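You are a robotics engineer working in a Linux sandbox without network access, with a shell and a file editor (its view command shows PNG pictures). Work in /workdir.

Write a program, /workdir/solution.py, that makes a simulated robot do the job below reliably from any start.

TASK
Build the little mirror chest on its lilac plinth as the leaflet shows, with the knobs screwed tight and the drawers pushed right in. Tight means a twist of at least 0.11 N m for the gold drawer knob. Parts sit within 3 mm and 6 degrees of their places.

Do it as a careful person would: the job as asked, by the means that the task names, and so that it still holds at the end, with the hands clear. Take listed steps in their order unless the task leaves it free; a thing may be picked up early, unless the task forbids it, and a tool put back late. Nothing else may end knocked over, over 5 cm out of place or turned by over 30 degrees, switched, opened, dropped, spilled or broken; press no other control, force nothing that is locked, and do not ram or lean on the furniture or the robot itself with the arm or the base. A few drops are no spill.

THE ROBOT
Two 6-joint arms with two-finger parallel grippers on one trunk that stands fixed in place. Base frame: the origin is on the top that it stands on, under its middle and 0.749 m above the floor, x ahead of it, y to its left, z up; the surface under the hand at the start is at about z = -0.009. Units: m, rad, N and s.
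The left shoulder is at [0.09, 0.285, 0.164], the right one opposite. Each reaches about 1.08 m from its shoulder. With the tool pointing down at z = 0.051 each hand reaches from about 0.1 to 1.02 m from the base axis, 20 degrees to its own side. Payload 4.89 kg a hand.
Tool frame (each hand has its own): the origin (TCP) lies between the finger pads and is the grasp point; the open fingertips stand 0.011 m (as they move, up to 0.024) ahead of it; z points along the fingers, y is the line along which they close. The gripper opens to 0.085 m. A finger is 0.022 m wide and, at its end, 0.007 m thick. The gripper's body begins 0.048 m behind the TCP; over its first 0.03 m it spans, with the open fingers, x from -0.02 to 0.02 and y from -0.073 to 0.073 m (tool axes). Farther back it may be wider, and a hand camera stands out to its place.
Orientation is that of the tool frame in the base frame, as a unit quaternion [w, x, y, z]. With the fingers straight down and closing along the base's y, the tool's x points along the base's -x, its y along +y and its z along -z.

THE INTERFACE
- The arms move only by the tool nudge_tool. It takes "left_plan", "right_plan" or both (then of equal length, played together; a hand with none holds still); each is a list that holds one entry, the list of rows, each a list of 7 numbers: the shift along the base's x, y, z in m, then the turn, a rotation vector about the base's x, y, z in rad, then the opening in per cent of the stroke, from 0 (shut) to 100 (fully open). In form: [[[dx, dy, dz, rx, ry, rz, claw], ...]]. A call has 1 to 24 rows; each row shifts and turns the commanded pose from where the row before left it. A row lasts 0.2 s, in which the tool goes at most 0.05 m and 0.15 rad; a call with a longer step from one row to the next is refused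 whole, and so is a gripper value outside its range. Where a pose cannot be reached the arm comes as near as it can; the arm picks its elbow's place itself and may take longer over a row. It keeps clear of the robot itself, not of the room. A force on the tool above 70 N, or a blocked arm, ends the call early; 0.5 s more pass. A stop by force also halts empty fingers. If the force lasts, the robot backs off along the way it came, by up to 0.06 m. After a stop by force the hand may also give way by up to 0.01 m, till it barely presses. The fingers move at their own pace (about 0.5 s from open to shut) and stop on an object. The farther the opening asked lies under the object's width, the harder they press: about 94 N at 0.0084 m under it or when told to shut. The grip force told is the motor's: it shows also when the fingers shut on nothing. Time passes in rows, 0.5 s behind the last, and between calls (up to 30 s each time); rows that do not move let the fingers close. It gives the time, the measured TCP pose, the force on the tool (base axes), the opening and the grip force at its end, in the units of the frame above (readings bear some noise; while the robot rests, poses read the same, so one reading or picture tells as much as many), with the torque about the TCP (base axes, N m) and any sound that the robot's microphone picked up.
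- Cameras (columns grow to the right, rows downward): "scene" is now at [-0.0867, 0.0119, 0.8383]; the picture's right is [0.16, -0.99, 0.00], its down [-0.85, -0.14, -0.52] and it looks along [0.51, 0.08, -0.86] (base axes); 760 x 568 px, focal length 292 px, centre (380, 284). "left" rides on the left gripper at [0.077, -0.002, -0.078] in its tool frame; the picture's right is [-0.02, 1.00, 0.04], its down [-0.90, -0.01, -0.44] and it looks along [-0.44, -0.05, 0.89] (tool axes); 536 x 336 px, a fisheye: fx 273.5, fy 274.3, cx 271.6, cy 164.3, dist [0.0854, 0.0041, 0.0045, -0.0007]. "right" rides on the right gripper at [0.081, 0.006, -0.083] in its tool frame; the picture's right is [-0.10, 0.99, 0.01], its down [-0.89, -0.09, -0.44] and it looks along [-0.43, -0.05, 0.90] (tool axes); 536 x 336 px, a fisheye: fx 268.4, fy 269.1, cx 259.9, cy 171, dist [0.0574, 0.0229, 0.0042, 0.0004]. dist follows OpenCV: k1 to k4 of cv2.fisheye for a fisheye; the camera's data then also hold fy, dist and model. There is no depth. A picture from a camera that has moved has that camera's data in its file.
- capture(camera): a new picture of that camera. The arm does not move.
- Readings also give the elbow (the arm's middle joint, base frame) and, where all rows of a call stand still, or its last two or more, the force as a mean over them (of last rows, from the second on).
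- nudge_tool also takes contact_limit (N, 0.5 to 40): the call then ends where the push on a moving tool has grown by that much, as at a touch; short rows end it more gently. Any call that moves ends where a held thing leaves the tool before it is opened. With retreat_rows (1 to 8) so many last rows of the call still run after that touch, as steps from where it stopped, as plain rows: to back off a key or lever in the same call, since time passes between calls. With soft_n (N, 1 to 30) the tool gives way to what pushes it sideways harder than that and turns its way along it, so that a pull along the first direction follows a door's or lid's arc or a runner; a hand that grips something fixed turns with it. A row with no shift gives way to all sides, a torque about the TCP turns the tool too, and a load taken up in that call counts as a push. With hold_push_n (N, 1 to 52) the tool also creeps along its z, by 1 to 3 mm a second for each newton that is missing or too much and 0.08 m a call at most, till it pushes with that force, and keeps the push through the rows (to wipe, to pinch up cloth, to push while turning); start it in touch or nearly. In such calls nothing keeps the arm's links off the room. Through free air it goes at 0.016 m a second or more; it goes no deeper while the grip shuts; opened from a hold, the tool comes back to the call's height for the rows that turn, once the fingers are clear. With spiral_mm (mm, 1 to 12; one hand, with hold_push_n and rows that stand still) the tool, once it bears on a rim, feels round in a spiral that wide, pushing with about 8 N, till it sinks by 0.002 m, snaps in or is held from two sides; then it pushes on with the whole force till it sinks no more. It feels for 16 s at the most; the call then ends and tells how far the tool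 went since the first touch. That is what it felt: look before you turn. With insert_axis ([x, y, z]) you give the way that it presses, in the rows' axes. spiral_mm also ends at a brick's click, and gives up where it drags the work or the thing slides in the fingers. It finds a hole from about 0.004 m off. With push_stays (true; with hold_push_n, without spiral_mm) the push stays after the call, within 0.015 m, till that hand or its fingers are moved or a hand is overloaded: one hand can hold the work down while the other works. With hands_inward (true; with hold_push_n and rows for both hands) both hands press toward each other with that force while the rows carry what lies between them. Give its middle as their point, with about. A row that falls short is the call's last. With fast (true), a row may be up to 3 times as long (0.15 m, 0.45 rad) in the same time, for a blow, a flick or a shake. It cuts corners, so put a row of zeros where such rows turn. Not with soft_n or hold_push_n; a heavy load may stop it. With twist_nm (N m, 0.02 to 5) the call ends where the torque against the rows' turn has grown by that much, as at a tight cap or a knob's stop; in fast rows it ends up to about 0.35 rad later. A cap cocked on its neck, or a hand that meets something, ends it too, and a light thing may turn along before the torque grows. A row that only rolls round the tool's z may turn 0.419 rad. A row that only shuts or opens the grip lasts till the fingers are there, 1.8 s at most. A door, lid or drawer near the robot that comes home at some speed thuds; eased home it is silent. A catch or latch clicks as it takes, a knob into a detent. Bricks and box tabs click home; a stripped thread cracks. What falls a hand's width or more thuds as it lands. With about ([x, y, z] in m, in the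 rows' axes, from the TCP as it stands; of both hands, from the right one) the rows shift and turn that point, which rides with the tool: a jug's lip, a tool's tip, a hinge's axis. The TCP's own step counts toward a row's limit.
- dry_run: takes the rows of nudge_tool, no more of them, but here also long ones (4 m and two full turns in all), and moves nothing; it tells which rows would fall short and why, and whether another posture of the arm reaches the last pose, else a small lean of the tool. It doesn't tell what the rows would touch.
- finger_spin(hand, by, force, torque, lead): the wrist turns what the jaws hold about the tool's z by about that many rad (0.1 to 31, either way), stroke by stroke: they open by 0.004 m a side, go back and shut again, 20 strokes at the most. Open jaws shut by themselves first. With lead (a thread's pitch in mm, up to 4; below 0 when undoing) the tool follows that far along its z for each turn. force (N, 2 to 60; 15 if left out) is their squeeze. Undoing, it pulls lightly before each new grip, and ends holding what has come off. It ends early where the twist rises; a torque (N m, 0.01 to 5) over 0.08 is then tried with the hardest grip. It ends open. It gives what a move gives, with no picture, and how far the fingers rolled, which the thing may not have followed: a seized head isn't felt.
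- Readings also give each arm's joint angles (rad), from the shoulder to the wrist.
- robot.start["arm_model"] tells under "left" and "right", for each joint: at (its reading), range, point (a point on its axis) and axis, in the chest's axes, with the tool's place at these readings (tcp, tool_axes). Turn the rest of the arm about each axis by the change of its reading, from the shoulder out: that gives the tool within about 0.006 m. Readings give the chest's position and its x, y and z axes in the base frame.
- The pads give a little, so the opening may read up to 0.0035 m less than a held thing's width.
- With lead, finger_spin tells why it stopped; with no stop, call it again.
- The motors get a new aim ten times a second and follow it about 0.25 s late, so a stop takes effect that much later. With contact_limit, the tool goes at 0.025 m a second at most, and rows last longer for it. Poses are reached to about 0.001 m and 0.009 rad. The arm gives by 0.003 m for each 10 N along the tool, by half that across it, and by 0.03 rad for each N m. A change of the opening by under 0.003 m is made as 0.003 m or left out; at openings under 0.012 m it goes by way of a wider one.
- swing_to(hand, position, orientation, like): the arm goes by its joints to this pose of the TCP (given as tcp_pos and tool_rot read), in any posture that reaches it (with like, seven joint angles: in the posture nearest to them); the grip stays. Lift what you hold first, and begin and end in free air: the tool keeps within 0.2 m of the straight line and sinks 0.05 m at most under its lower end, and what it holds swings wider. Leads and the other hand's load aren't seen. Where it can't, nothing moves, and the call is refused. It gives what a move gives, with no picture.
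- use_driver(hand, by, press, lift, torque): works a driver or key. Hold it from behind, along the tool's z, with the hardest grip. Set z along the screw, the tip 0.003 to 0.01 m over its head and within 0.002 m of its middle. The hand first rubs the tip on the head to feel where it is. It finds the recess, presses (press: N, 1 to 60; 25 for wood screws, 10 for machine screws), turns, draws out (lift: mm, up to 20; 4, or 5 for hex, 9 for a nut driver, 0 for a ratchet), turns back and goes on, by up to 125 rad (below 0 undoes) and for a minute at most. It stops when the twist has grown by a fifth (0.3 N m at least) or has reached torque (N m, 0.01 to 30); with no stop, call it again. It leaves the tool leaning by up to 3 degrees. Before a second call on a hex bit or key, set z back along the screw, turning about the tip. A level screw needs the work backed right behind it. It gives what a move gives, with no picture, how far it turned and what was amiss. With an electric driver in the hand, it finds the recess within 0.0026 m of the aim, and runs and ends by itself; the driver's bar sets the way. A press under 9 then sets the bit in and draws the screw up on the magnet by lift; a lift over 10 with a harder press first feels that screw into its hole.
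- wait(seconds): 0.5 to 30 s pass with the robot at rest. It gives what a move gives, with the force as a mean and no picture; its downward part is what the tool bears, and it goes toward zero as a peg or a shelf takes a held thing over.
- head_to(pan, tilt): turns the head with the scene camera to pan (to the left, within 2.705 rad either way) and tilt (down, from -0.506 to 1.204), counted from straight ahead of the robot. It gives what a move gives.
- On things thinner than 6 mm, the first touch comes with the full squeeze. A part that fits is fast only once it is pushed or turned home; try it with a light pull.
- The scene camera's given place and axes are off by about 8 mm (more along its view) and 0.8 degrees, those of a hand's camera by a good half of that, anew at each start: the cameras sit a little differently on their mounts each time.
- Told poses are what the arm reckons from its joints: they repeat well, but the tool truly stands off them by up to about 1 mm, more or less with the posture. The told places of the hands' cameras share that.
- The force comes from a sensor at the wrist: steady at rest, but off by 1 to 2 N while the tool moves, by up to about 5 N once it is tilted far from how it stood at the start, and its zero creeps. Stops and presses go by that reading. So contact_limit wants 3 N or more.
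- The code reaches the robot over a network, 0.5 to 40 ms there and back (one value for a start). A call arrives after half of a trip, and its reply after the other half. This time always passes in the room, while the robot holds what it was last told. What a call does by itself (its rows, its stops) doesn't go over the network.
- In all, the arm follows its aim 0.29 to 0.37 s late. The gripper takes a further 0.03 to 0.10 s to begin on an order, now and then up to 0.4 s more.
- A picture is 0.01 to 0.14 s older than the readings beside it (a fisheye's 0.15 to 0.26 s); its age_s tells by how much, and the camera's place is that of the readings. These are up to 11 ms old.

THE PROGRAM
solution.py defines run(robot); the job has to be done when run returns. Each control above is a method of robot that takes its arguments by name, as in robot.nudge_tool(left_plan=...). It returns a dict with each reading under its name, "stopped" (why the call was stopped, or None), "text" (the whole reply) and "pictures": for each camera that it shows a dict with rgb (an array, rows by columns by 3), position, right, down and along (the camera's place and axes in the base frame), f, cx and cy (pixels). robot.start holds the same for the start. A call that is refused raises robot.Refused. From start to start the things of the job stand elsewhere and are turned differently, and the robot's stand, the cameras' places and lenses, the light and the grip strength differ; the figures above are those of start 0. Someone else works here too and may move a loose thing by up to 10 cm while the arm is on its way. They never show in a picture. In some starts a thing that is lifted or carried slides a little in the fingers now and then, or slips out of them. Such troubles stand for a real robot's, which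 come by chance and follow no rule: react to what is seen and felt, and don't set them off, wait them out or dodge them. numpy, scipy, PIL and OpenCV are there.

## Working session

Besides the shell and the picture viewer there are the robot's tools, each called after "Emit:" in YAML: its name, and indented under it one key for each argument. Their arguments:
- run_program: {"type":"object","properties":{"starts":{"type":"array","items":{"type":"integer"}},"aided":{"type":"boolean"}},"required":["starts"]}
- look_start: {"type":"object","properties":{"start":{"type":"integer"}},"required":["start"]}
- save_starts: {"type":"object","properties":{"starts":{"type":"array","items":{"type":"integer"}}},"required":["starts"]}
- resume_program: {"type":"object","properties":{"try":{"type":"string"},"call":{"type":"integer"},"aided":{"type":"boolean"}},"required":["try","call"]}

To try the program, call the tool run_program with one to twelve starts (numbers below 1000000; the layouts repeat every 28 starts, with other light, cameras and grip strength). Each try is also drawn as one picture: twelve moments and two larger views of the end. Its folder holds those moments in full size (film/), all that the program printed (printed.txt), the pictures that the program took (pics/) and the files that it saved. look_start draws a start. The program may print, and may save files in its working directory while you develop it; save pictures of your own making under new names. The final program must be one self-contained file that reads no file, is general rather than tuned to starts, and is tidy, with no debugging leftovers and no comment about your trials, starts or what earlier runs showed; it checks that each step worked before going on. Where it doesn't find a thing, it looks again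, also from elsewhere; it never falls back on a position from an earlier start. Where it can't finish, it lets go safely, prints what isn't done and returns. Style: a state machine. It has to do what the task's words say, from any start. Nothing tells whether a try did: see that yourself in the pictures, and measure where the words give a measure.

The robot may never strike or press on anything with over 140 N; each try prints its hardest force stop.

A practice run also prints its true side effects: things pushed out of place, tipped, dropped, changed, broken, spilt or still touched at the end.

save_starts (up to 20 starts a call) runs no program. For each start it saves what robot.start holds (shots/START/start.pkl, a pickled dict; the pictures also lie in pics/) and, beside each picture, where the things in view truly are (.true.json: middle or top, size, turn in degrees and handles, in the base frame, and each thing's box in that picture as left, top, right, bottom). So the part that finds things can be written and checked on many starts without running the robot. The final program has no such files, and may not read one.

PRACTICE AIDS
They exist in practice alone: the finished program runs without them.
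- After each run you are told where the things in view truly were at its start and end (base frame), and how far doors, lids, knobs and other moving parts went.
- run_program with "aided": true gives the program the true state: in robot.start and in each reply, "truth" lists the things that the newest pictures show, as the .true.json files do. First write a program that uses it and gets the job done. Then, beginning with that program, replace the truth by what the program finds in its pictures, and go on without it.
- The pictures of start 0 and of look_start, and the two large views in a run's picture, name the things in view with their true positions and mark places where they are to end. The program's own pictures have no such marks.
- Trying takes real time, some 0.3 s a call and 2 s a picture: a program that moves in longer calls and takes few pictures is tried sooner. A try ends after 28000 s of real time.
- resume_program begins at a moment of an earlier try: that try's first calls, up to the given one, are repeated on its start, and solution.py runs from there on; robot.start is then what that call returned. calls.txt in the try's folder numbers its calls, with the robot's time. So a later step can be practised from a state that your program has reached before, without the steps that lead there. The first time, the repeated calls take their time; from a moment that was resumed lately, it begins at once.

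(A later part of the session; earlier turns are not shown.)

```bash
cd /workdir; cat src/d_arm.py src/e_desk.py
```

```text
# ------------------------------------------------------------------ the arms

class Linkage:
    """Closed-form kinematics of an arm in its elbow-up posture; the left one is a mirror image."""

    JOINTS = [0, 1, 3, 4, 5, 6]
    RADII = np.array([0.075] * 3 + [0.065] * 2 + [0.055] * 7 + [0.065] * 3 + [0.045] * 8 + [0.055] * 9)
    UPPER, LOWER, WRIST = slice(0, 15), slice(15, 23), slice(23, None)

    def __init__(self, model, chest):
        points = np.array(model["point"])[self.JOINTS]
        axes = np.array(model["axis"])[self.JOINTS]
        self.low, self.high = np.array(model["range"])[self.JOINTS].T
        self.base = points[0] + chest
        self.mirror = np.array([1, np.sign(axes[0, 2]), 1])
        self.shoulder, self.elbow, _, self.offset = (points[1:5] - points[0]) @ axes[1] * self.mirror[1]
        self.upper, self.lower = norm(np.cross(np.diff(points[1:4], axis=0), axes[1]))
        self.wrist = abs((points[5] - points[4]) @ axes[4])
        self.hand = abs((model["tcp"] - points[4]) @ axes[5])

    def solve(self, tools):
        """The joint angles for each tool pose, and how far they keep from limits and singularities."""
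        x, z = tools[:, :3, 0] * self.mirror, tools[:, :3, 2] * self.mirror
        centre = (tools[:, :3, 3] - self.base) * self.mirror - self.hand * z
        aside = np.arcsin(np.clip(self.offset / norm(centre[:, :2]), 0, 1))
        pan = np.arctan2(centre[:, 1], centre[:, 0]) - aside
        out, across = heading(pan), heading(pan + np.pi / 2)
        link = unit(np.cross(z, across))
        end = centre - self.wrist * link
        u, v = dot(end, out), end[:, 2]
        cosine = (u * u + v * v - self.upper ** 2 - self.lower ** 2) / (2 * self.upper * self.lower)
        bend = np.arccos(np.clip(cosine, -1, 1))
        lift = np.arctan2(u, v) - np.arctan2(self.lower * np.sin(bend), self.upper + self.lower * cosine)
        pitch = lift + bend + np.arctan2(link[:, 2], dot(link, out))
        yaw = np.arccos(np.clip(dot(z, across), -1, 1))
        roll = np.arctan2(-dot(x, np.cross(z, link)), -dot(x, link))
        joints = np.stack([pan, lift, bend, pitch, yaw, roll], 1)
        margins = np.c_[joints - self.low, self.high - joints, bend - 0.4, yaw - 0.4, 2.74 - yaw, 0.85 - aside]
        return joints, margins.min(1) - 0.05

    def place(self, joints):
        """The tool pose and the middles of the spheres that cover the arm, for each set of angles."""
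        pan, lift, bend, pitch, yaw, roll = joints.T[..., None]
        out, across = heading(pan[:, 0]), heading(pan[:, 0] + np.pi / 2)
        elbow = self.upper * (np.sin(lift) * out + np.cos(lift) * EZ)
        end = elbow + self.lower * (np.sin(lift + bend) * out + np.cos(lift + bend) * EZ)
        link = np.cos(lift + bend - pitch) * out - np.sin(lift + bend - pitch) * EZ
        z = np.cos(yaw) * across + np.sin(yaw) * np.cross(across, link)
        x = -np.cos(roll) * link - np.sin(roll) * np.cross(z, link)
        knee = end + self.offset * across
        centre = knee + self.wrist * link
        spheres = ([0 * out - height * EZ for height in (0.12, 0.06, 0)]
                   + [share * self.shoulder * across for share in (0.5, 1)]
                   + [self.shoulder * across + k / 8 * elbow for k in range(1, 8)]
                   + [elbow + share * self.shoulder * across for share in (1, 0.5, 0.1)]
                   + [elbow + self.elbow * across + k / 9 * (end - elbow) for k in range(1, 9)]
                   + [end + share * self.offset * across for share in (0, 0.5)]
                   + [knee + share * self.wrist * link for share in (-0.15, 0.4)]
                   + [centre + length * z for length in (-0.015, 0.01, 0.035, 0.06, 0.085)])
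        x, z, tcp = x * self.mirror, z * self.mirror, (centre + self.hand * z) * self.mirror
        tools = pose(tcp + self.base, np.stack([x, np.cross(z, x), z], -1))
        return tools, np.stack(spheres, 1) * self.mirror + self.base

    def spheres(self, tools):
        return self.place(self.solve(np.reshape(tools, (-1, 4, 4)))[0])[1]

    def sweep(self, start, goal):
        """The tool poses, a row apart, on the straight way in joint space from start to goal."""
        (a, b), _ = self.solve(np.array([start, goal]))
        shares = np.linspace(0, 1, 60)
        fine = self.place(a + shares[:, None] * (b - a))[0]
        lengths, angles = apart(fine[:-1], fine[1:])
        rows = np.r_[0, np.cumsum(np.maximum(lengths / Arm.ROW_LENGTH, angles / Arm.ROW_ANGLE))]
        shares = np.interp(np.linspace(0, rows[-1], int(rows[-1]) + 2)[1:-1], rows, shares)
        return np.array([*self.place(a + shares[:, None] * (b - a))[0], goal])


class Link:
    """The robot's controls, with the newest readings kept."""

    def __init__(self, robot):
        self.robot, self.readings = robot, dict(robot.start)

    def call(self, control, **arguments):
        try:
            reply = getattr(self.robot, control)(**arguments)
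        except self.robot.Refused as refusal:
            raise Trouble(f"{control} was refused: {refusal}") from refusal
        self.readings.update(reply)
        return reply


class Arm:
    """One arm with its gripper. The aim is the commanded pose, the tool the measured one.

    The load is the part in the fingers, the hold its pose in the tool frame and the span its width.
    """

    ROW_LENGTH, ROW_ANGLE, ROWS = 0.044, 0.135, 24
    STROKE = 0.0853
    RESOLUTION = np.array([MM] * 3 + [0.5 * DEG] * 3)

    def __init__(self, link, side):
        self.link, self.side = link, side
        self.linkage = Linkage(link.readings["arm_model"][side], link.readings["chest position"])
        self.aim, self.opening = self.tool, self.STROKE
        self.load, self.hold, self.span, self.busy = None, None, 0.0, False

    def reading(self, name):
        return np.array(self.link.readings[f"{self.side}_{name}"], float)

    @property
    def tool(self):
        return pose(self.reading("tcp_pos"), Rotation.from_quat(np.roll(self.reading("tool_rot"), -1)).as_matrix())

    @property
    def force(self):
        return self.reading("wrist_force")

    @property
    def width(self):
        return float(self.reading("grip_width"))

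    @property
    def joints(self):
        return self.reading("joint angles")[Linkage.JOINTS]

    @property
    def spheres(self):
        return self.linkage.place(self.joints[None])[1][0]

    @property
    def hand(self):
        return hand_at(self.tool, self.width)

    @property
    def lost_load(self):
        return bool(self.load) and self.width < self.span - 2.5 * MM

    def play(self, path, **options):
        """Command the poses of the path, one a row. Tells whether the robot stopped early."""
        path = np.array(path)
        claw = float(np.clip(100 * self.opening / self.STROKE, 0, 100))
        stopped = False
        for first in range(0, len(path), self.ROWS):
            poses = np.array([self.aim, *path[first:first + self.ROWS]])
            rows = [[*row, claw] for row in step_between(poses[:-1], poses[1:]).tolist()]
            stopped = bool(self.link.call("nudge_tool", **{f"{self.side}_plan": [rows]}, **options)["stopped"])
            self.aim = self.tool if stopped or "hold_push_n" in options else poses[-1]
            if self.load:
                self.load.pose = self.tool @ self.hold
            if self.lost_load:
                raise Trouble(f"the {self.load.kind.name} slipped out of the fingers")
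            if stopped:
                break
            distance, angle = apart(self.aim, self.tool)
            if distance > 0.025 or angle > 0.1:
                self.aim = self.tool
                raise Trouble(f"the {self.side} arm fell short of its aim")
        return stopped

    def follow(self, path):
        """Go along a path through free air."""
        if self.play(path):
            raise Trouble(f"the {self.side} arm was stopped on its way: {self.link.readings['stopped']}")

    def line(self, start, goal, pace=1.0):
        distance, angle = apart(start, goal)
        return between(start, goal, 1 + int(max(distance / self.ROW_LENGTH, angle / self.ROW_ANGLE) / pace))

    def glide(self, goal, pace=1.0, **options):
        """Go straight to the goal. Tells whether the robot stopped early."""
        return self.play(self.line(self.aim, goal, pace), **options)

    def rest(self, rows=2):
        self.play([self.aim] * rows)

    def nudge(self, step):
        """Shift and turn the tool by six numbers."""
        self.play([pose(step[:3]) @ turned(step[3:], self.aim[:3, 3]) @ self.aim] * 2)

    def settle(self, goal):
        self.arrive(self.line(self.aim, goal))

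    def arrive(self, path):
        """Follow a path through free air, and come as near to its end as the motors' resolution allows."""
        goal = path[-1]
        self.follow([*path, goal])
        for _ in range(2):
            self.aim = self.tool
            error = step_between(self.aim, goal) / self.RESOLUTION
            if np.abs(error).max() < 0.65:
                break
            self.nudge(np.round(error) * self.RESOLUTION)
        self.aim = self.tool
        if apart(self.aim, goal)[0] > 4 * MM:
            raise Trouble(f"the {self.side} arm did not arrive")

    def back_off(self, distance=0.07):
        """Draw the hand back along its fingers, slowly at first, as far as it is in reach."""
        path = self.aim @ pose(-np.multiply.outer(np.linspace(0, 1, 6)[1:] ** 2 * distance, EZ))
        self.follow(path[self.linkage.solve(path)[1] > 0])
        self.aim = self.tool

    def grip(self, opening):
        self.opening = min(opening, self.STROKE)
        self.rest(1)


# ------------------------------------------------------------------ the desk and the ways across it

WINDOW_SILL = box("white", (-2000, -570), (-78, 0), (130, 210))
CORNER = Shape([box("wall", (-8, 300), 4000, 4000), box("wall", 4000, (-15, 300), 4000), WINDOW_SILL], None)
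POLE = Shape([box("grey", (-110, 45), 70, (0, 130)), disc("grey", 120, (-20, 45)), box("grey", (-110, -20), 70, (0, 900))], None)
BASE_PLATE = Shape([box("grey", 200, 200, (-2, 2))], None)
LEAFLET_LEAN = 30 * DEG


class Desk:
    """What is known to stand on and around the desk, and how the arms get past it."""

    FAR, ABOVE_ALL, LOW_COST = 0.03, 0.106, 50
    POSTURES = ((-0.35, 1.2, 0.9), (-0.15, 0.5, 0.35), (0.05, 0.65, 0.75))
    PARKED = np.array([[pan, *posture, np.pi / 2, 0]
                       for posture in POSTURES for pan in (0, 0.5, 1.1, 1.4, 1.65, -0.5, -0.8, -1, -1.3, -1.6)])

    def __init__(self, arms):
        self.arms, self.height, self.things = arms, 0.0, []
        self.fixtures = [Thing(POLE, pose()), *(Thing(BASE_PLATE, pose(arm.linkage.base * [1, 1, 0])) for arm in arms)]
        self.parkings = {arm: arm.linkage.place(self.PARKED[:1])[0] for arm in arms}
        self.chance = np.random.default_rng(0)

    def set_room(self, corner, leaflet):
        self.fixtures[3:] = corner, leaflet
        for arm in self.arms:
            spots = arm.linkage.place(self.PARKED)[0]
            self.parkings[arm] = np.array([spots[0], *spots[1:][self.clearance(arm, spots[1:], Arm.STROKE) > 0.012]])

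    def among(self, things):
        """The desk as it would be with just these things on it."""
        desk = copy.copy(self)
        desk.things = list(things)
        return desk

    def without(self, *things):
        return self.among(thing for thing in self.things if thing not in things)

    def other(self, arm):
        return self.arms[arm is self.arms[0]]

    def clearance(self, arm, tools, width, load=None, beside=None):
        """How far the arm, the hand and its load keep from everything else, for each tool pose.

        load is a thing posed in the tool frame, and beside the other hand (out of the way if left
        out). A pose out of reach counts as -1.
        """
        tools = np.reshape(tools, (-1, 4, 4))
        joints, margins = arm.linkage.solve(tools)
        result = np.full(len(tools), -1.0)
        reached = margins > 0
        if not reached.any():
            return result
        tools, radii = tools[reached], Linkage.RADII
        spheres = arm.linkage.place(joints[reached])[1]
        own = hand_points(width, load)
        points = apply(tools, own)
        gaps = [points[..., 2] - self.height, (spheres[..., 2] - radii - self.height)[:, Linkage.WRIST]]
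        other = self.other(arm)
        things = self.without(arm.load, other.load).things + self.fixtures
        if beside:
            things += [beside, other.load.placed(beside.pose @ other.hold)] if other.load else [beside]
        for thing in things:
            near = thing.gap(tools[:, :3, 3], 1.0) < norm(own).max() + self.FAR
            gap = np.full((len(tools), 1), self.FAR)
            gap[near, 0] = thing.gap(points[near], self.FAR).min(1)
            gaps += [gap, (thing.gap(spheres, 0.11) - radii)[:, 4:]]
        others = other.linkage.spheres(beside.pose) if beside else other.spheres[None, :3]
        few, trunk, wrist, upper = points[:, ::7], slice(0, Linkage.WRIST.start), Linkage.WRIST, Linkage.UPPER
        for a, b, reach in ((few, spheres[:, trunk], 0.028 + radii[trunk]),
                            (few, others, 0.008 + radii[:others.shape[1]]),
                            (spheres, others, 0.017 + radii[:, None] + radii[:others.shape[1]]),
                            (spheres[:, wrist], spheres[:, upper], 0.018 + radii[wrist, None] + radii[upper])):
            gaps.append((norm(a[:, :, None] - b[:, None]) - reach).min(2))
        result[reached] = np.min([gap.min(1) for gap in gaps], 0)
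        Desk.last = gaps, things, beside  #!
        return result

    def headroom(self, tools, width, load=None):
        """How high the hand and its load are above the desk, for one tool pose or several."""
        return apply(tools, hand_points(width, load))[..., 2].min(-1) - self.height

    def lifted(self, tool, extra, width, load=None):
        """The pose, raised if need be till hand and load are that far above all loose things."""
        return pose(EZ * max(0.0, self.ABOVE_ALL + extra - self.headroom(tool, width, load))) @ tool

    def route(self, arm, goal, beside):
        """A clear way for the arm, or None. If it can, it goes straight up, across above all things, and down."""
        width, load = max(arm.width, arm.opening), arm.load and arm.load.placed(arm.hold)
        clearance = functools.partial(self.clearance, arm, width=width, load=load, beside=beside)
        stops = np.array([self.lifted(end @ pose(-EZ * back), extra, width, load) for back in (0, 0.08)
                          for extra in (-1, 0.012, 0.06, 0.135) for end in (arm.aim, goal)])
        count, joints = len(stops), arm.linkage.solve(stops)[0]
        detours = (self.chance.dirichlet([0.4] * 3, 80) @ [*joints[4:6], self.PARKED[0]]
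                   + self.chance.normal(size=(80, 6)) * self.chance.uniform(0.05, 0.45, (80, 1)))
        stops = np.vstack([stops, arm.linkage.place(detours)[0]])
        joints, room, index = arm.linkage.solve(stops)[0], clearance(stops), np.arange(len(stops))
        room[0] = max(room[0], 0)
        straight = (np.maximum(index, index[:, None]) < count) & ((index + index[:, None]) % 2 == 0)
        costs = norm((joints[:, None] - joints) * [2, 2, 2, 1, 1, 1]) + 0.05
        costs[(self.headroom(stops, width, load) < self.ABOVE_ALL)[:, None] & ~straight] += self.LOW_COST
        costs[room < np.where(index < count, np.clip(room[index % 2], 0, 0.008), 0.018)] = np.inf
        costs = np.maximum(costs, costs.T)

        @functools.lru_cache(maxsize=None)
        def leg(a, b):
            """The path from one stop to another, and what it really costs."""
            path = (arm.line if straight[a, b] else arm.linkage.sweep)(stops[a], stops[b])
            if clearance(finer(stops[a], path)).min() < min(room[a], room[b], 0.016) - 0.004:
                return path, np.inf
            high = straight[a, b] or self.headroom(path, width, load).min() >= self.ABOVE_ALL
            return path, costs[a, b] if high else costs[a, b] % self.LOW_COST + self.LOW_COST

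        for _ in range(120):
            before, way = csgraph.dijkstra(costs, indices=0, return_predecessors=True)[1], [1]
            while way[0] > 0:
                way.insert(0, before[way[0]])
            if way[0] < 0:
                break
            dearer = next((pair for pair in zip(way, way[1:]) if leg(*pair)[1] > costs[pair] + 1), None)
            if not dearer:
                return np.vstack([leg(*pair)[0] for pair in zip(way, way[1:])])
            alike = [norm(joints - joints[k]) < 0.5 for k in dearer]
            costs += 0.3 * np.outer(*alike) * ~straight
            costs[dearer] = leg(*dearer)[1]
        return None

    def reach(self, arm, goal):
        """Bring the arm to the goal, with the other one giving way if need be; tells whether it can."""
        other = self.other(arm)
        for spot in [other.aim, *([] if other.busy else self.refuges(arm, [goal, arm.aim])[:4])]:
            path = self.route(arm, goal, hand_at(spot, other.width))
            if path is not None and (spot is other.aim or self.withdraw(other, spot)):
                arm.follow(path)
                return True
        return False

    def travel(self, arm, goal):
        if not (self.reach(arm, goal) or self.reach(arm, self.parkings[arm][0]) and self.reach(arm, goal)):
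            no_way(self, arm, goal)  #!
            raise Trouble(f"the {arm.side} arm has no clear way")

    def withdraw(self, arm, spot):
        """Bring the arm to the spot if there is a clear way; tells whether there is."""
        path = self.route(arm, spot, self.other(arm).hand)
        if path is not None and apart(arm.aim, spot)[0] > 0.01:
            arm.follow(path)
        return path is not None

    def refuges(self, arm, tools):
        """The parkings in which the other arm leaves room for these poses, best first."""
        other, tools = self.other(arm), np.reshape(tools, (-1, 4, 4))
        spots, radii = self.parkings[other], np.r_[Linkage.RADII, 0.09]
        own, others = (np.hstack([linkage.spheres(poses), apply(poses, [-0.06 * EZ])])
                       for linkage, poses in ((arm.linkage, tools), (other.linkage, spots)))
        gaps = (norm(own[None, :, :, None] - others[:, None, None]) - radii - radii[:, None])[..., 3:].min((2, 3))
        order = np.argsort(0.004 * norm(other.linkage.solve(spots)[0] - other.joints) - gaps.clip(max=0.1).mean(1))
        clearance = functools.partial(self.among([]).clearance, arm, tools[0], 0.03)
        return [spots[k] for k in order if gaps[k, 0] > 0.012
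                or gaps[k, 0] > -0.03 and clearance(beside=hand_at(spots[k], other.width)) > 5 * MM]

    def make_way(self, arm, tools):
        """Park the other arm where it is least in the way of these poses."""
        any(self.withdraw(self.other(arm), spot) for spot in self.refuges(arm, tools)[:4])


def finer(start, path):
    return np.vstack([between(a, b, 2) for a, b in zip([start, *path], path)])
```

```bash
cd /workdir; cat src/f_views.py src/g_search.py
```

```text
# ------------------------------------------------------------------ pictures and edge fitting

Edges = namedtuple("Edges", "points pixels normals gains swells contrast")


class Camera:
    """The corrections to what the robot tells about one of its cameras."""

    DOUBT = np.array([5 * MM, 5 * MM, 8 * MM] + [0.7 * DEG] * 3 + [0.007, 0.005, 2, 2])

    def __init__(self):
        self.correct(np.zeros(10))

    def correct(self, values):
        self.mount, (self.zoom, self.bulge), self.slip = moved(values[:6]), values[6:8], values[8:]


class View:
    """One picture, with the hands (things), arms (spheres) and held part that stood in its way."""

    SAMPLES_PER_PIXEL, GAMMA = 2, 2.2

    def __init__(self, picture, camera, hands, spheres):
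        self.picture, self.camera, self.hands, self.spheres, self.held = picture, camera, hands, spheres, {}
        self.image = (np.asarray(picture["rgb"], np.float32) / 255) ** self.GAMMA
        self.told = facing(picture["position"], picture["down"], picture["along"])

    @property
    def pose(self):
        return self.told @ self.camera.mount

    @property
    def eye(self):
        return self.pose[:3, 3]

    def project(self, points):
        data, camera, where = self.picture, self.camera, self.pose
        own = (points - where[:3, 3]) @ where[:3, :3]
        angle = np.minimum(np.arctan2(norm(own[..., :2]), own[..., 2]), 1.5)
        if data.get("dist") is None:
            radius = np.tan(angle)
        else:
            radius = angle * np.polyval([*data["dist"][::-1], 1], angle ** 2)
        radius = (radius + camera.bulge * angle ** 3) * (1 + camera.zoom)
        focal = [data["f"], data.get("fy", data["f"])]
        return unit(own[..., :2]) * radius[..., None] * focal + [data["cx"], data["cy"]] + camera.slip - 0.5

    def shows(self, points, things=()):
        """Whether each point lies in the picture with nothing in front of it."""
        pixels, eye = self.project(points), self.eye
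        shown = ((pixels > 3) & (pixels < np.array(self.image.shape[1::-1]) - 4)).all(1)
        rays, centres = points[shown] - eye, self.spheres - eye
        depths = unit(rays) @ centres.T
        crossed = (dot(centres, centres) - depths ** 2 < np.tile(Linkage.RADII, 2) ** 2)
        shown[shown] = ~(crossed & (depths > 0) & (depths < norm(rays)[:, None])).any(1)
        for thing in [*things, *self.hands]:
            if shown.any():
                shown[shown] = ~self.held.get(thing, thing).hides(eye, points[shown])
        return shown

    @staticmethod
    def sample(image, pixels, smooth=cv2.INTER_LINEAR):
        if not len(pixels):
            return np.zeros(pixels.shape[:-1] + image.shape[2:])
        flat = pixels.reshape(len(pixels), -1, 2).astype(np.float32)
        values = cv2.remap(image, flat, None, smooth, borderMode=cv2.BORDER_REPLICATE)
        return values.reshape(pixels.shape[:-1] + image.shape[2:])

    def colours(self, points):
        return self.sample(self.image, self.project(points))

    def edges(self, thing, others, reach):
        """The visible edge points of a thing, and the contrast on a line of pixels across each.

        gains tell by how many pixels along that line a point moves for a shift in space, swells
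        by how many it does if the thing looks thicker all round.
        """
        points, outside, ways, out = thing.shape.outline(thing.to_own(self.eye))
        shown = self.shows(thing.to_world(outside), [thing, *(other for other in others if other is not thing)])
        points, ways = thing.to_world(points[shown]), ways[shown] @ thing.pose[:3, :3].T
        pixels = self.project(points)
        slopes = (self.project(points[:, None] + 1e-5 * np.eye(3)) - pixels[:, None]) / 1e-5
        along = unit(np.einsum("nij,ni->nj", slopes, ways))
        normals = along[:, ::-1] * [-1, 1]
        k = self.SAMPLES_PER_PIXEL
        offsets = np.arange(-reach * k - 1, reach * k + 2) / k
        grid = (pixels[:, None, None] + offsets[:, None, None] * normals[:, None, None]
                + np.arange(-2, 3)[:, None] * along[:, None, None])
        profile = self.sample(self.image, grid, cv2.INTER_CUBIC).mean(2)
        level = ndimage.maximum_filter1d(profile.mean(2), 6 * k + 1)[:, 1:-1].clip(0.003)
        contrast = norm(profile[:, 2:] - profile[:, :-2]) / (0.025 * np.sqrt(level) + 0.08 * level)
        gains = np.einsum("nij,nj->ni", slopes, normals)
        swells = np.sign(dot(gains, out[shown] @ thing.pose[:3, :3].T)) * norm(gains)
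        return Edges(points, pixels, normals, gains, swells, contrast)


def nearest_peaks(contrast):
    """For each line of contrast: the offset in pixels of the likeliest edge, and a weight for it."""
    before, middle, after = contrast[:, :-2], contrast[:, 1:-1], contrast[:, 2:]
    peak = (middle >= before) & (middle > after)
    half = (middle.shape[1] - 1) / 2
    offsets = np.arange(-half, half + 1) + peak * (after - before) / np.maximum(4 * middle - 2 * (after + before), 1e-9)
    merit = peak * middle / (middle + 1) * np.exp(-1.4 * (offsets / (half + 1)) ** 2)
    best = (np.arange(len(merit)), merit.argmax(1))
    strength = (middle * peak)[best]
    return offsets[best] / View.SAMPLES_PER_PIXEL, strength ** 2 / (strength ** 2 + 1)


def gather_edges(things, views, others, reach):
    if not views:
        raise Trouble("no camera could be brought into place")
    others = list(dict.fromkeys([*things, *others]))
    return Edges(*map(np.concatenate, zip(*(view.edges(thing, others, reach) for view in views for thing in things))))


def on_edge(edges):
    offsets, weights = nearest_peaks(edges.contrast)
    return weights * (np.abs(offsets) < np.maximum(0.8, 0.5 * MM * norm(edges.gains)))


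def edge_support(things, views, others):
    """For each visible edge point, how surely the views show an edge there."""
    return on_edge(gather_edges(things, views, others, 2))


def best_step(gains, contrast):
    """Search the steps that stay within the unit box for the one that puts most points on edges."""
    rng = np.random.default_rng(0)
    some = rng.permutation(len(gains))[:300]
    gains, merit = gains[some] * View.SAMPLES_PER_PIXEL, contrast[some] / (contrast[some] + 1.5)
    steps = rng.uniform(-1, 1, (5000, 6)) * rng.uniform(0.3, 1.3, (5000, 1)).clip(0, 1)
    pixel = 1 / np.maximum(np.sqrt((gains ** 2).mean(0)), 8)
    for blur, kept in ((3, 60), (2, 20), (1, 6), (0.5, 1)):
        columns = np.rint(steps @ gains.T + merit.shape[1] // 2).astype(int).clip(0, merit.shape[1] - 1)
        scores = ndimage.gaussian_filter1d(merit, blur)[np.arange(len(merit)), columns].mean(1)
        best = steps[np.argsort(0.01 * dot(steps, steps) - scores)[:kept]]
        steps = np.vstack([best, np.repeat(best, 900 // kept, 0) + rng.normal(size=(900, 6)) * blur * pixel * 0.7])
    return best[0]


def fit(things, views, others, slack, frame=None):
    """Move the things as one till their edges lie on those in the views; gives their edge support.

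    slack is how far they may shift and turn along the axes of the frame (level, at the first
    one's middle, if left out).
    """
    frame = pose(things[0].middle) if frame is None else frame
    starts, state = [thing.pose for thing in things], np.zeros(7)

    def measure(reach):
        shifted = frame @ moved(state[:6] * slack)
        for thing, start in zip(things, starts):
            thing.pose = shifted @ inverse(frame) @ start
        edges = gather_edges(things, views, others, reach)
        levers = np.cross(edges.points - shifted[:3, 3], edges.gains)
        gains = np.c_[edges.gains @ frame[:3, :3], levers @ frame[:3, :3]] * slack
        return np.c_[gains, edges.swells * MM], edges

    gains, _ = measure(1)
    if len(gains) < 12:
        return np.zeros(0)
    reach = min(45, round(np.abs(gains[:, :6]).sum(1).max()) + 2)
    if reach > 4:
        gains, edges = measure(reach)
        state[:6] = best_step(gains[:, :6], edges.contrast)
    for reach in (3, 2, 2):
        gains, edges = measure(reach)
        offsets, weights = nearest_peaks(edges.contrast)
        step = np.zeros(7)
        for width in reach * np.array([1, 0.5, 0.35, 0.3]):
            weighted = gains.T * weights / (1 + ((offsets - gains @ step) / width) ** 2) ** 2
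            step = np.linalg.solve(weighted @ gains + 6 * np.eye(7), weighted @ offsets - 6 * state)
        state[:6] += step[:6]
    return on_edge(measure(2)[1])


def share(support):
    return float(support.sum() / max(len(support), 12))


def locate(things, views, others, slacks, frame=None, moves=(pose(),), enough=0.74):
    """Fit the things after each of the moves, with ever more slack till enough of their edges are seen.

    They are left where they explain most edges. Tells the share of their edges that was seen there.
    """
    start, results = things[0].pose, []
    for k, freedom in enumerate(slacks):
        for move in moves:
            move_all(things, move @ start @ inverse(things[0].pose))
            support = fit(things, views, others, freedom, frame)
            results.append(((support - 0.45 - 0.03 * k).sum(), share(support), things[0].pose))
        _, seen, best = max(results, key=lambda result: result[0])
        if seen > enough:
            break
    move_all(things, best @ inverse(things[0].pose))
    return seen


def spins(point, count):
    """Evenly spread turns about the upright through a point."""
    return [turned(EZ * 2 * np.pi * k / count, point) for k in range(count)]


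def slack(shift, turn, rise=0.5, lean=0.15):
    """The slack (mm, degrees) of something that stands on a level surface."""
    return np.array([shift, shift, rise, 0, 0, 0]) * MM + np.array([0, 0, 0, lean, lean, turn]) * DEG


def calibrate(plinth, views):
    """Adjust the cameras and the plinth's pose and scale till all views agree about the plinth.

    Tells the error that is left in each view, in pixels.
    """
    cameras = list(dict.fromkeys(view.camera for view in views))
    start, scale = plinth.pose, plinth.scale
    doubt = np.r_[slack(30, 10, 15, 0.05), 0.05, np.tile(np.r_[Camera.DOUBT, slack(0.5, 0.1, 0.5, 0.1)], len(cameras))]

    def adopt(state):
        """Apply the state; gives the plinth as each camera's arm reckons it."""
        values = state * doubt
        plinth.pose, plinth.scale = start @ moved(values[:6]), scale * (1 + values[6])
        seen = {}
        for camera, own in zip(cameras, values[7:].reshape(-1, 16)):
            camera.correct(own[:10])
            seen[camera] = Thing(PLINTH, plinth.pose @ moved(own[10:]), plinth.scale)
        return seen

    def sighting(view, freedom):
        alone = Thing(PLINTH, plinth.pose, plinth.scale)
        fit([alone], [view], (), freedom, facing(alone.middle, view.pose[:3, 1], alone.middle - view.eye))
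        edges = view.edges(alone, (), 2)
        offsets, weights = nearest_peaks(edges.contrast)
        targets = edges.pixels + offsets[:, None] * edges.normals
        return alone.to_own(edges.points), targets, edges.normals, weights / (1 + (offsets / 0.6) ** 2)

    def misses(state):
        seen = adopt(state)
        return [dot(view.project(seen[view.camera].to_world(points)) - targets, normals)
                for view, (points, targets, normals, _) in zip(views, sightings)]

    state = np.zeros(len(doubt))
    for freedom, widths in ((slack(16, 4, 20, 1), (20, 5, 2, 1)), (slack(2, 0.5, 3, 0.5), (1, 0.7, 0.7))):
        sightings = [sighting(view, freedom) for view in views]
        weights = np.concatenate([weights for *_, weights in sightings])
        for width in widths:
            now = np.concatenate(misses(state))
            gains = np.array([np.concatenate(misses(state + 1e-4 * e)) - now for e in np.eye(len(state))]) / 1e-4
            weighted = gains * weights / (1 + (now / width) ** 2) ** 2
            state -= np.linalg.solve(weighted @ gains.T + np.eye(len(state)), weighted @ now + state)
        errors = [np.median(np.abs(miss)) if len(miss) else 0.0 for miss in misses(state)]
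    return np.array(errors)


class Eyes:
    """The scene camera and the two hand cameras."""

    def __init__(self, link, arms):
        self.link, self.arms = link, arms
        self.cameras = {name: Camera() for name in (*SIDES, "scene")}
        self.mounts = {arm: inverse(arm.tool) @ self.view(arm.side).told for arm in arms}

    def view(self, name):
        hands = [Thing(Shape(finger_solids(arm.width), None), arm.tool) if arm.side == name
                 else hand_at(arm.tool, arm.width) for arm in self.arms]
        spheres = np.vstack([arm.spheres for arm in self.arms])
        return View(self.link.readings["pictures"][name], self.cameras[name], hands, spheres)

    def look(self, name):
        self.link.call("wait", seconds=0.5)
        self.link.call("capture", camera=name)
        return self.view(name)

    def aiming(self, arm, point, distance, roll, tilt=0, lean=0, right=0, down=0):
        """The tool pose in which the hand's camera sees the point so far right of and below its
        axis. The tool is rolled, and tilted toward lean, from the arm's bearing (all in degrees)."""
        x, y = (point - arm.linkage.base)[:2]
        roll, lean = np.arctan2(y, x) + arm.linkage.mirror[1] * np.array([roll, lean]) * DEG
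        tool = facing((0, 0, 0), heading(roll + np.pi / 2), -np.cos(tilt * DEG) * EZ - np.sin(tilt * DEG) * heading(lean))
        ray = unit([np.tan(right * DEG), np.tan(down * DEG), 1])
        return pose(point - apply(tool @ self.mounts[arm], distance * ray)) @ tool


# ------------------------------------------------------------------ finding things

def blueness(colours):
    """How much bluer than red colours are. The kit, but for its knobs, is bluer than the desk."""
    return np.log((colours[..., 2] + 0.004) / (colours[..., 0] + 0.004))


def is_lilac(colours):
    red, green, blue = np.moveaxis(np.log(colours + 0.004), -1, 0)
    return (red + blue - 2 * green > 0.45) & (blue - green > 0.25)


def level_grid(low, high, height, cell):
    x, y = np.meshgrid(np.arange(low[0], high[0], cell), np.arange(low[1], high[1], cell), indexing="ij")
    return np.stack([x, y, np.full(x.shape, height)], -1)


def find_room(view, height):
    """The room's corner and the leaflet on its stand, from where the desk's wood ends."""
    cell = 4 * MM
    grid = level_grid((-0.1, -0.7), (1.0, 0.95), height, cell)
    tone = ndimage.gaussian_filter(blueness(view.colours(grid)), 1)
    wood = np.median(tone[norm(grid[..., :2] - [0.25, 0]) < 0.3])
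    slope = np.stack([*np.gradient(tone), 0 * tone], -1)
    rim = (norm(slope) > 0.04) & (ndimage.minimum_filter(tone, 7) < wood + 0.4)
    rim[rim] = view.shows(grid[rim])
    beyond = np.roll(ndimage.minimum_filter1d(tone, 25, 0), -15, 0)
    slope[..., 0] *= (beyond > np.roll(tone, 2, 0) + 0.1) | (slope[..., 0] < slope[..., 1])
    points, slope = grid[rim], slope[rim] / (norm(slope[rim])[:, None] + 0.05)

    def border(angle, near, far, share):
        """The strength and the distance of the outermost strong border across that direction."""
        way = heading(angle)
        votes, steps = np.histogram(points @ way, np.arange(near, far, cell), weights=(slope @ way).clip(0) ** 4)
        votes = ndimage.gaussian_filter1d(votes, 1)
        k = np.flatnonzero((votes >= share * votes.max()) & (votes == ndimage.maximum_filter1d(votes, 15)))[-1]
        return votes[k], steps[k] + cell / 2

    angles = np.arange(-16, 16, 0.4) * DEG
    walls = np.array([[border(angle + turn, 0.45, 1.0, 0.35) for turn in (0, np.pi / 2)] for angle in angles])
    k = walls[..., 0].sum(1).argmax()
    feet = np.array([border(angle, walls[k, 0, 1] - 0.32, walls[k, 0, 1] - 0.12, 1) for angle in angles])
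    j = feet[:, 0].argmax()
    if min(*walls[k, :, 0], feet[j, 0]) < 8:
        raise Trouble("the desk's edges were not seen")
    corner = Thing(CORNER, turned(angles[k] * EZ) @ pose((*walls[k, :, 1], height)))
    return corner, find_leaflet(view, turned(angles[j] * EZ) @ pose((feet[j, 1], 0, height)))


def find_leaflet(view, foot):
    """The leaflet that leans back from the y axis of the given frame."""
    face = foot @ turned(EY * LEAFLET_LEAN)
    grid = level_grid((0.01, -0.5), (0.11, 0.5), 0, 4 * MM)[..., ::-1]
    colours = view.colours(apply(face, grid))
    tone = np.where(is_lilac(colours), np.percentile(blueness(colours), 20), blueness(colours))
    steps = ndimage.gaussian_filter1d(np.percentile(tone, 70, 0), 1.5, order=1)
    ys = grid[0, :, 1] / MM
    scores = np.outer(steps.clip(0), -steps) * (np.abs(ys - ys[:, None] - 430) < 70)
    right, left = ys[list(np.unravel_index(scores.argmax(), scores.shape))]
    return Thing(Shape([box("wall", (-4, 200), (right - 8, left + 8), (-20, 0.8 * (left - right)))], None), face)


def outline_map(views, grid, order):
    """How the colour changes across a level grid, as complex numbers of up to unit length.

    With order 1 they point to the bluer side. With order 2 any change counts, and their angle is
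    doubled, so that its sign does not matter.
    """
    coarse = grid[2::5, 2::5]
    field, total = np.zeros(grid.shape[:2], complex), 0.3
    for view in views:
        rays = coarse - view.eye
        weight = view.shows(coarse.reshape(-1, 3)).reshape(rays.shape[:2]) * unit(rays)[..., 2] ** 2 / norm(rays)
        weight = cv2.resize(ndimage.minimum_filter(weight, 3), grid.shape[1::-1])
        total = total + weight
        for part in ndimage.find_objects((weight > 0).astype(int)):
            colours = view.colours(grid[part])
            layers = blueness(colours)[..., None] if order == 1 else np.log(colours + 0.004)
            along_x, along_y = np.gradient(layers, axis=(0, 1))
            slope = ((along_x + 1j * along_y) ** order).mean(2)
            field[part] += weight[part] * slope / (np.abs(slope) + 0.08 ** order)
    return field / total


def likely_spots(views, half, height, region, order=1, is_round=False):
    """How much the outline of a level face with these half sizes stands out, and where; best first."""
    cell = np.clip(half.min() / 8, 1.8 * MM, 3.5 * MM)
    reach = cell * (round(norm(half) / cell) + 3)
    grid = level_grid(region[0] - reach, region[1] + reach, height, cell)
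    field = outline_map(views, grid, order).astype(np.complex64)
    patch = level_grid([-reach] * 2, [reach + cell / 2] * 2, 0, cell)
    yaws = np.arange(0, np.pi, np.pi if is_round else min(3 * cell / norm(half), 0.3) / order)
    scores = []
    for yaw in yaws:
        own = np.abs(apply(turned(-yaw * EZ), patch)[..., :2])
        depth = (half[0] - norm(own) if is_round else (half - own).min(2)) / cell
        along_x, along_y = np.gradient(depth)
        rim = (along_x + 1j * along_y) ** order * np.exp(-0.5 * order * depth ** 2)
        rim /= np.abs(rim).sum()
        scores.append(cv2.filter2D(field.real, -1, rim.real) + cv2.filter2D(field.imag, -1, rim.imag))
    best, yaw = np.max(scores, 0), yaws[np.argmax(scores, 0)]
    peaks = np.argwhere((best == ndimage.maximum_filter(best, round(half.min() / cell) + 5)) & (best > 0.12))
    return [(best[i, j], pose(grid[i, j]) @ turned(yaw[i, j] * EZ)) for i, j in peaks[np.argsort(-best[tuple(peaks.T)])]]


def seen_share(thing, view, others):
    points = thing.to_world(thing.shape.edge_points[::7])
    return view.shows(points, [other for other in others if other is not thing]).mean()


def best_views(thing, views, others, count=3):
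    merits = [seen_share(thing, view, others) / norm(view.eye - thing.middle) for view in views]
    return [views[k] for k in np.argsort(merits)[::-1][:count] if merits[k] >= 0.4 * max(merits)]


def colour_share(thing, views, others):
    """The share of the thing's visible surface that has a colour it may have, in the view with least glare."""
    points, names, shares = thing.to_world(thing.shape.face_points), thing.shape.face_colours, [0]
    for view in views:
        colours = view.colours(points)
        lilac, blue = is_lilac(colours), blueness(colours)
        fitting = np.select([np.isin(names, ("lilac", "pink")), names == "gold", names == "white", names == "mirror"],
                            [lilac, blue < -0.5, ~lilac & (blue > -0.8), True], ~lilac)
        shares.append(share(fitting[view.shows(points, dict.fromkeys([thing, *others]))]))
    return max(shares)


def likeness(thing, views, others):
    """How well the thing's edges agree with the views, from 0 to about 1."""
    return share(edge_support([thing], views, others)) / thing.shape.clarity


def around(point, reach):
    """The square region of the desk around a point."""
    return point[:2] + np.array([[-reach], [reach]])


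def overlaps(thing, others, depth, beneath=False):
    """Whether the thing, or if asked the room beneath it, reaches that deep into one of the others."""
    points = thing.to_world(np.vstack([thing.shape.face_points[::5], thing.shape.middles[0]]))
    if beneath:
        points = np.vstack([points * [1, 1, share] for share in (1, 0.6, 0.2)])
    return any(other.gap(points, 0.1).min() < -depth or other.shape is thing.shape and norm(other.middle - thing.middle) < 6 * MM
               for other in others if other is not thing)


def guesses(models, views, desk, region, order=1):
    """Copies of a group of things, set where the outline of the first one's main block shows, with a score for each.

    The models lie square to the axes, as they would on a desk at height zero.
    """
    first = models[0].shape.solids[0]
    corners = models[0].to_world(np.array([first.low, first.high]))
    lid, half = np.r_[corners.mean(0)[:2], corners[:, 2].max()], np.ptp(corners, axis=0)[:2] / 2
    is_round = first.round and np.isclose(*half)
    for score, spot in likely_spots(views, half, desk.height + lid[2], region, 2 if is_round else order, is_round)[:60]:
        things = [model.placed(spot @ pose(-lid) @ model.pose) for model in models]
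        if not overlaps(things[0], desk.things + desk.fixtures, 3 * MM):
            yield score, things


def pin_down(things, views, others, slacks=(slack(8, 8, 1),)):
    """Fit a group of things every way round that has a like outline; tells how well they then agree with the views."""
    first, near = things[0], best_views(things[0], views, others)
    sides = np.sort(first.shape.halves[0][np.abs(first.pose[2, :3]) < 0.7])
    moves = spins(first.to_world(first.shape.middles[0]), 4 if sides[-1] < 1.4 * sides[0] else 2)
    seen = locate(things, near, others, slacks, moves=moves)
    return seen / first.shape.clarity * colour_share(first, near, [*things, *others])


def sightings(models, views, desk, region, tries, freedom=slack(8, 8, 1)):
    """Some guesses where a group of things stands, fitted and scored; best first."""
    found = [(pin_down(things, views, desk.things, [freedom]), things[0])
             for _, things in itertools.islice(guesses(models, views, desk, region), tries)]
    return sorted(found, key=lambda pair: -pair[0])


def fallen_sightings(model, views, desk, region):
    """The same for a part that may lie on any of its faces, and on top of other things."""
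    ranked = sorted(((score * colour_share(part, views, desk.things), part)
                     for rest in model.rests for rise in (0, 8, 16, 28, 42, 58, 72)
                     for score, (part,) in itertools.islice(
                         guesses([model.placed(pose(EZ * rise * MM) @ rest)], views, desk, region, 2), 5)
                     if rise == 0 or overlaps(part, desk.things, -8 * MM)), key=lambda pair: -pair[0])
    found = []
    for _, part in ranked[:14]:
        pin_down([part], views, desk.things, [slack(6, 8, 6, 14)])
        locate([part], views, desk.things, [slack(2, 2, 2, 2), slack(5, 12, 5, 22)], enough=0.85)
        if not overlaps(part, [thing for thing in desk.things if thing.shape not in RACKS], 3 * MM):
            shown = min(1, max(seen_share(part, view, desk.things) for view in views) / 0.8)
            found.append((likeness(part, views, desk.things) * colour_share(part, views, desk.things) * shown, part))
    return sorted(found, key=lambda pair: -pair[0])
```

```bash
cd /workdir; cat src/h_plans.py
```

```text
# ------------------------------------------------------------------ planning

Plan = namedtuple("Plan", "cost arm part grip pick hold goal place", defaults=[None] * 3)
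Strokes = namedtuple("Strokes", "swing first last pressing")
HOVER, PICK_GAP, RELEASE_GAP = 0.1, 16 * MM, 8 * MM
KNOB_OUT, KNOB_STANDOFF = 4 * MM, 24 * MM


def cheapest(plans):
    return min((plan for plan in plans if plan.cost < np.inf), key=lambda plan: plan.cost, default=None)


def backed(tools, distances):
    """Each tool pose drawn back along its fingers by each of the distances."""
    return np.reshape(tools, (-1, 1, 4, 4)) @ pose(-np.multiply.outer(distances, EZ))


def awkwardness(desk, arm, ways, width):
    """How tight and how strained each way (a few tool poses) is; infinite if it is blocked."""
    costs = np.full(len(ways), np.inf)
    usable = ways[:, 0, 2, 2] < -0.3
    if usable.any():
        usable[usable] = desk.clearance(arm, ways[usable, 0], width) > MM
    if usable.any():
        tools = ways[usable].reshape(-1, 4, 4)
        gaps = desk.clearance(arm, tools, width).reshape(usable.sum(), -1)
        margins = arm.linkage.solve(tools)[1].reshape(gaps.shape).min(1)
        cost = (8 * MM / gaps.clip(MM, 15 * MM)).mean(1) + 0.3 / margins.clip(0.05, 0.8)
        costs[usable] = np.where(gaps.min(1) > MM, cost, np.inf)
    return costs


def picks(desk, part, pairs=None):
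    """The ways to take a part from where it is, with these pairs of an arm and a grip or with any."""
    for arm, grip in pairs or itertools.product(desk.arms, part.all_grips):
        tools = part.pose @ part.twins @ part.tool_for(grip)
        costs = awkwardness(desk, arm, backed(tools, (0, 0.012, 0.03, 0.06, HOVER)), grip.width * part.scale + PICK_GAP)
        tool = tools[costs.argmin()]
        refuges = costs.min() < np.inf and min(len(desk.refuges(arm, way)) for way in backed(tool, (0, HOVER))[0])
        if refuges:
            yield Plan(costs.min() + grip.cost + norm(part.middle - arm.linkage.base) + 3 / refuges, arm, part, grip, tool)


def put_down(desk, plan, goal):
    """The plan, completed by letting the part go at the goal."""
    part = plan.part
    tools = part.twins @ part.tool_for(plan.grip)
    coming = goal @ pose(np.multiply.outer((0.012, 0.04, 0.08), EZ)) @ tools[:, None]
    ways = np.concatenate([backed(goal @ tools, (0, 0.03, 0.07)), coming], 1)
    costs = awkwardness(desk.without(part), plan.arm, ways, plan.grip.width * part.scale + RELEASE_GAP)
    return plan._replace(cost=plan.cost + costs.min(), hold=inverse(tools[costs.argmin()]), goal=goal)


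def put_in(desk, chest, plan, place):
    """The plan, completed by fitting the part into its place."""
    goal, kind = chest.goal(place), place.kind
    plan = put_down(desk, plan, goal @ pose(EZ * kind.short))._replace(goal=goal, place=place)
    if plan.cost < np.inf and kind.name == "drawer":
        others = desk.without(plan.part, *chest.things).things
        if any(overlaps(plan.part.placed(goal @ pose(EZ * out)), others, -8 * MM, beneath=True) for out in (0.03, 0.1)):
            return plan._replace(cost=np.inf)
    if plan.cost < np.inf and kind.name == "knob":
        swing = strokes(desk.without(plan.part), chest, plan.arm, goal, plan.hold).swing
        return plan._replace(cost=plan.cost + 4 * (80 * DEG / swing - 1) if swing > 25 * DEG else np.inf)
    return plan


def swung(goal, hold, angles, out):
    """The tool's poses as it turns a knob clockwise by the angles, that far out from its goal."""
    return goal @ pose(EZ * out) @ turned(-np.multiply.outer(angles, EZ)) @ inverse(hold)


def strokes(desk, chest, arm, goal, hold):
    """The widest swing with which the arm can turn a knob while the other hand presses on the top."""
    angles = np.arange(-70, 71, 10) * DEG
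    near, far = swung(goal, hold, angles, KNOB_OUT), swung(goal, hold, angles, KNOB_STANDOFF)
    free = np.abs(near[:, 2, 1]) < np.sin(45 * DEG)
    for tools, room in ((near, 2 * MM), (far, 7 * MM)):
        free[free] = desk.clearance(arm, tools[free], 29 * MM) > room
    best = Strokes(0.0, 0.0, 0.0, None)
    for pressing in pressings(desk, desk.other(arm), chest.named("top")[0].part) if free.any() else ():
        clear = free.copy()
        for tools in (near, far):
            clear[clear] = desk.among([]).clearance(arm, tools[clear], 29 * MM, beside=hand_at(pressing, 0)) > 5 * MM
        for run in ndimage.find_objects(ndimage.label(clear)[0]):
            if np.ptp(angles[run]) > best.swing + DEG:
                best = Strokes(np.ptp(angles[run]), *angles[run][[0, -1]], pressing)
        if (clear == free).all():
            break
    return best


def pressings(desk, arm, top):
    """The poses in which the arm's shut fingers can bear on the chest's top."""
    spots = [(x, y, z) for x in (0, -35, 35) for y, z in ((-11, 8), (19, 26))]
    tools = np.array([top.at(*spot) @ facing(EZ * fingertip(0), closing, -EZ)
                      for spot in spots for closing in (EX, -EX, EY, -EY)])
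    return tools[awkwardness(desk, arm, backed(tools, (0.012, 0.06)), 0) < 3]


def drawer_pushes(desk, chest, place):
    """The ways to push a drawer home with the fingertips on its face."""
    drawer = chest.model(place)
    for arm, grip in itertools.product(desk.arms, DRAWER_PUSHES):
        tool = drawer.tool_for(grip)
        way = drawer.pose @ pose(np.multiply.outer((0.004, 0.02, 0.05), EZ)) @ tool
        cost = awkwardness(desk.without(place.part), arm, way[None], grip.width)[0]
        yield Plan(cost + grip.cost + sum(apart(arm.aim, way[0])), arm, drawer, grip, way[0], inverse(tool), drawer.pose, place)


def patch(half_length, front, back):
    """Points just above the desk that cover a rectangle (mm) around the plinth."""
    xs, ys = np.linspace(-half_length, half_length, half_length // 11), np.linspace(front, back, (back - front) // 22)
    return tips(xs, ys) + EZ * 8 * MM


class Site:
    """Where the chest is to be built: the hands need room and reach at its front."""

    FOOT, AROUND, APRON = patch(105, -47, 47), patch(150, -90, 90), patch(115, -190, -90)
    LEAST_COST, HANDY = 5.5, 4.0

    def __init__(self, desk, chest):
        self.desk, self.chest = desk, chest
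        start = chest.plinth.pose
        spots = np.vstack([level_grid((0.2, -0.04), (0.39, 0.2), start[2, 3], 0.03).reshape(-1, 3), start[:3, 3]])
        turns = turned(np.multiply.outer(np.arange(-175, 180, 14) * DEG, EZ)) @ pose(axes=start[:3, :3])
        sites = np.array([start, *(pose(spot) @ turn for spot in spots for turn in turns)])
        queue = sorted((effort + self.LEAST_COST, k, False) for k, effort in enumerate(self.efforts(sites)))
        takes = functools.lru_cache(maxsize=None)(lambda part: list(picks(desk, part)))
        while queue and queue[0][0] < np.inf:
            cost, k, worked_out = heapq.heappop(queue)
            self.pose = sites[k]
            if not worked_out:
                heapq.heappush(queue, (cost - self.LEAST_COST + self.work_cost(), k, True))
            elif (self.reached or self.drag()) and all(self.set_aside(part, takes(part)) for part in self.in_the_way()):
                note("site", rel(start, self.pose), cost, [part.kind.name for part in self.in_the_way()])  #!
                return
        note("site: none")  #!
        self.pose = start

    @property
    def movable(self):
        """The parts that are neither in the chest nor in a rack's slot."""
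        racks = [thing for thing in self.desk.things if thing.shape in RACKS]
        return [part for part in self.desk.without(*self.chest.things, *racks).things if not overlaps(part, racks, 4 * MM)]

    def astray(self):
        """The parts that have fallen over or lie on other things."""
        return [part for part in self.movable
                if not part.upright or part.to_world(part.shape.cover)[:, 2].min() > self.desk.height + 4 * MM]

    def swept(self, site):
        return apply(between(self.chest.plinth.pose, site, 10), self.FOOT * self.chest.scale).reshape(-1, 3)

    def efforts(self, sites):
        """What it takes to bring the plinth to each site and to clear the room there."""
        start, movable = self.chest.plinth.pose, self.movable
        distances, angles = apart(start, sites)
        efforts = 1.5 * (np.arange(len(sites)) > 0) + distances / 0.1 + angles / (90 * DEG)
        swept, around, apron = np.array([self.swept(site) for site in sites]), apply(sites, self.AROUND), apply(sites, self.APRON)
        for thing in self.desk.without(*self.chest.things).things + self.desk.fixtures:
            passing, beside, ahead = (thing.gap(points, 0.015).min(1) for points in (swept, around, apron))
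            if thing in movable:
                efforts += 1.2 * ((passing < 0.015) | (np.minimum(beside, ahead) < 0.005))
            else:
                efforts[1:][((passing < passing[0] - 0.004) | (beside < 0.005))[1:]] = np.inf
        return efforts

    def preview(self, keep=()):
        """The desk and the chest at the site with its walls and top on; of the movable parts, those to keep."""
        chest = Chest(self.chest.plinth.placed(self.pose))
        for place in chest.places[:6]:
            place.part = chest.model(place)
        return self.desk.among(self.desk.without(*self.chest.things, *self.movable).things + chest.things + list(keep)), chest

    @staticmethod
    def puts(desk, chest, place):
        for arm, grip in itertools.product(desk.arms, place.kind.grips):
            yield put_in(desk, chest, Plan(0.0, arm, chest.model(place), grip, None), place)

    def work_cost(self):
        """How awkward the outer knobs and drawers are to fit at the site."""
        desk, chest = self.preview()
        cost = 0.0
        for place in chest.named("knob")[::2] + chest.named("drawer")[::2]:
            if cost < np.inf:
                cost += min(plan.cost for plan in self.puts(desk, chest, place))
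        return cost

    def drag(self):
        """A plan to slide the plinth to the site by its long wall, or None."""
        start, site, wall = self.chest.plinth.pose, self.pose, self.chest.model(self.chest.places[0])
        desk = self.desk.without(*self.movable, *self.chest.things)
        plans = []
        for arm, grip in itertools.product(desk.arms, wall.kind.grips[:6]):
            tool = wall.pose @ wall.tool_for(grip)
            way = np.array([start, *between(start, site, 18)]) @ inverse(start) @ tool
            cost = awkwardness(desk, arm, np.vstack([way, *backed(way[[0, -1]], [HOVER])])[None], grip.width + PICK_GAP)[0]
            plans.append(Plan(cost + grip.cost, arm, self.chest.places[0].part, grip, tool, inverse(tool) @ start, site))
        return cheapest(plans)

    @property
    def reached(self):
        distance, angle = apart(self.chest.plinth.pose, self.pose)
        return distance < 0.01 and angle < 5 * DEG

    def in_the_path(self):
        """The parts that the plinth would run into."""
        return [part for part in self.movable if not self.reached and part.gap(self.swept(self.pose), 0.02).min() < 0.015]

    def in_the_way(self):
        """The parts in the plinth's path, and those that could not be taken from beside the chest."""
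        desk, around = self.preview()[0], apply(self.pose, self.AROUND)
        return self.in_the_path() + [part for part in self.movable if part.gap(around, 0.06).min() < 0.05
                                     and not any(plan.cost < self.HANDY for plan in picks(desk, part))]

    def in_front(self):
        """The parts in front of the chest, nearest first."""
        mouth = apply(self.pose, patch(105, -130, -60))
        gaps = {part: part.gap(mouth, 0.1).min() for part in self.movable}
        return [part for part in sorted(gaps, key=gaps.get) if gaps[part] < 0.1]

    def free_spots(self, part, rest):
        """Poses in which the part could rest so on the desk, clear of the work and the other things; best first."""
        cell, low = 0.01, np.array([-0.1, -0.55])
        grid = level_grid(low, (0.8, 0.7), self.desk.height + 6 * MM, cell)
        claimed = np.vstack([self.swept(self.pose), apply(self.pose, np.vstack([self.AROUND, self.APRON]))])
        room = np.min([spatial.KDTree(claimed).query(grid)[0],
                       *(thing.gap(grid, 0.06) for thing in self.desk.without(part).things + self.desk.fixtures)], 0)
        spots = pose(level_grid((0.08, -0.4), (0.62, 0.5), self.desk.height, 0.035).reshape(-1, 1, 3))
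        turns = np.array(spins((0, 0, 0), 1 if part.shape is KNOB and rest[2, 2] else 10))
        spots = (spots @ turns @ rest).reshape(-1, 4, 4)
        cells = np.round((apply(spots, part.shape.cover)[..., :2] - low) / cell).astype(int)
        gaps = room[cells[..., 0], cells[..., 1]].min(1)
        order = np.argsort(norm(spots[:, :3, 3] - part.middle) - 8 * gaps)
        return spots[order[gaps[order] > 0.02]]

    def set_aside(self, part, takes):
        """A plan that stands the part on a free spot from which it can go on to its place, or None.

        A fallen part may first have to be laid on another face, from which it can be turned farther.
        """
        desk, chest = self.preview()
        place = next(place for place, real in zip(chest.places, self.chest.places) if real.kind is part.kind and not real.part)
        desk = desk.without(*(other.part for other in chest.places[chest.places.index(place):]))
        onward = sorted(self.puts(desk, chest, place), key=lambda plan: plan.cost + plan.grip.cost)
        onward = [(plan.arm, plan.grip) for plan in onward[:4] if plan.cost < np.inf]
        later = self.desk if place.part else self.preview(self.movable)[0]
        takes, rests = sorted(takes, key=lambda plan: plan.cost), part.rests
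        for k, rest in enumerate(rests[:1] if part.upright else rests):
            usable = [take for take in takes if part.can_rest(rest, take.grip)][:8]
            if k and usable:
                turning = [grip for grip in sorted(part.all_grips, key=lambda grip: grip.cost)
                           if part.can_rest(rest, grip) and any(part.can_rest(better, grip) for better in rests[:k])]
                onward = list(itertools.product(desk.arms, turning[:4]))
            for spot in self.free_spots(part, rest)[:200] if usable and onward else ():
                if any(plan.cost - plan.grip.cost < self.HANDY for plan in picks(later.without(part), part.placed(spot), onward)):
                    plan = cheapest(put_down(self.desk, take, spot) for take in usable)
                    if plan:
                        return plan
        return None
```

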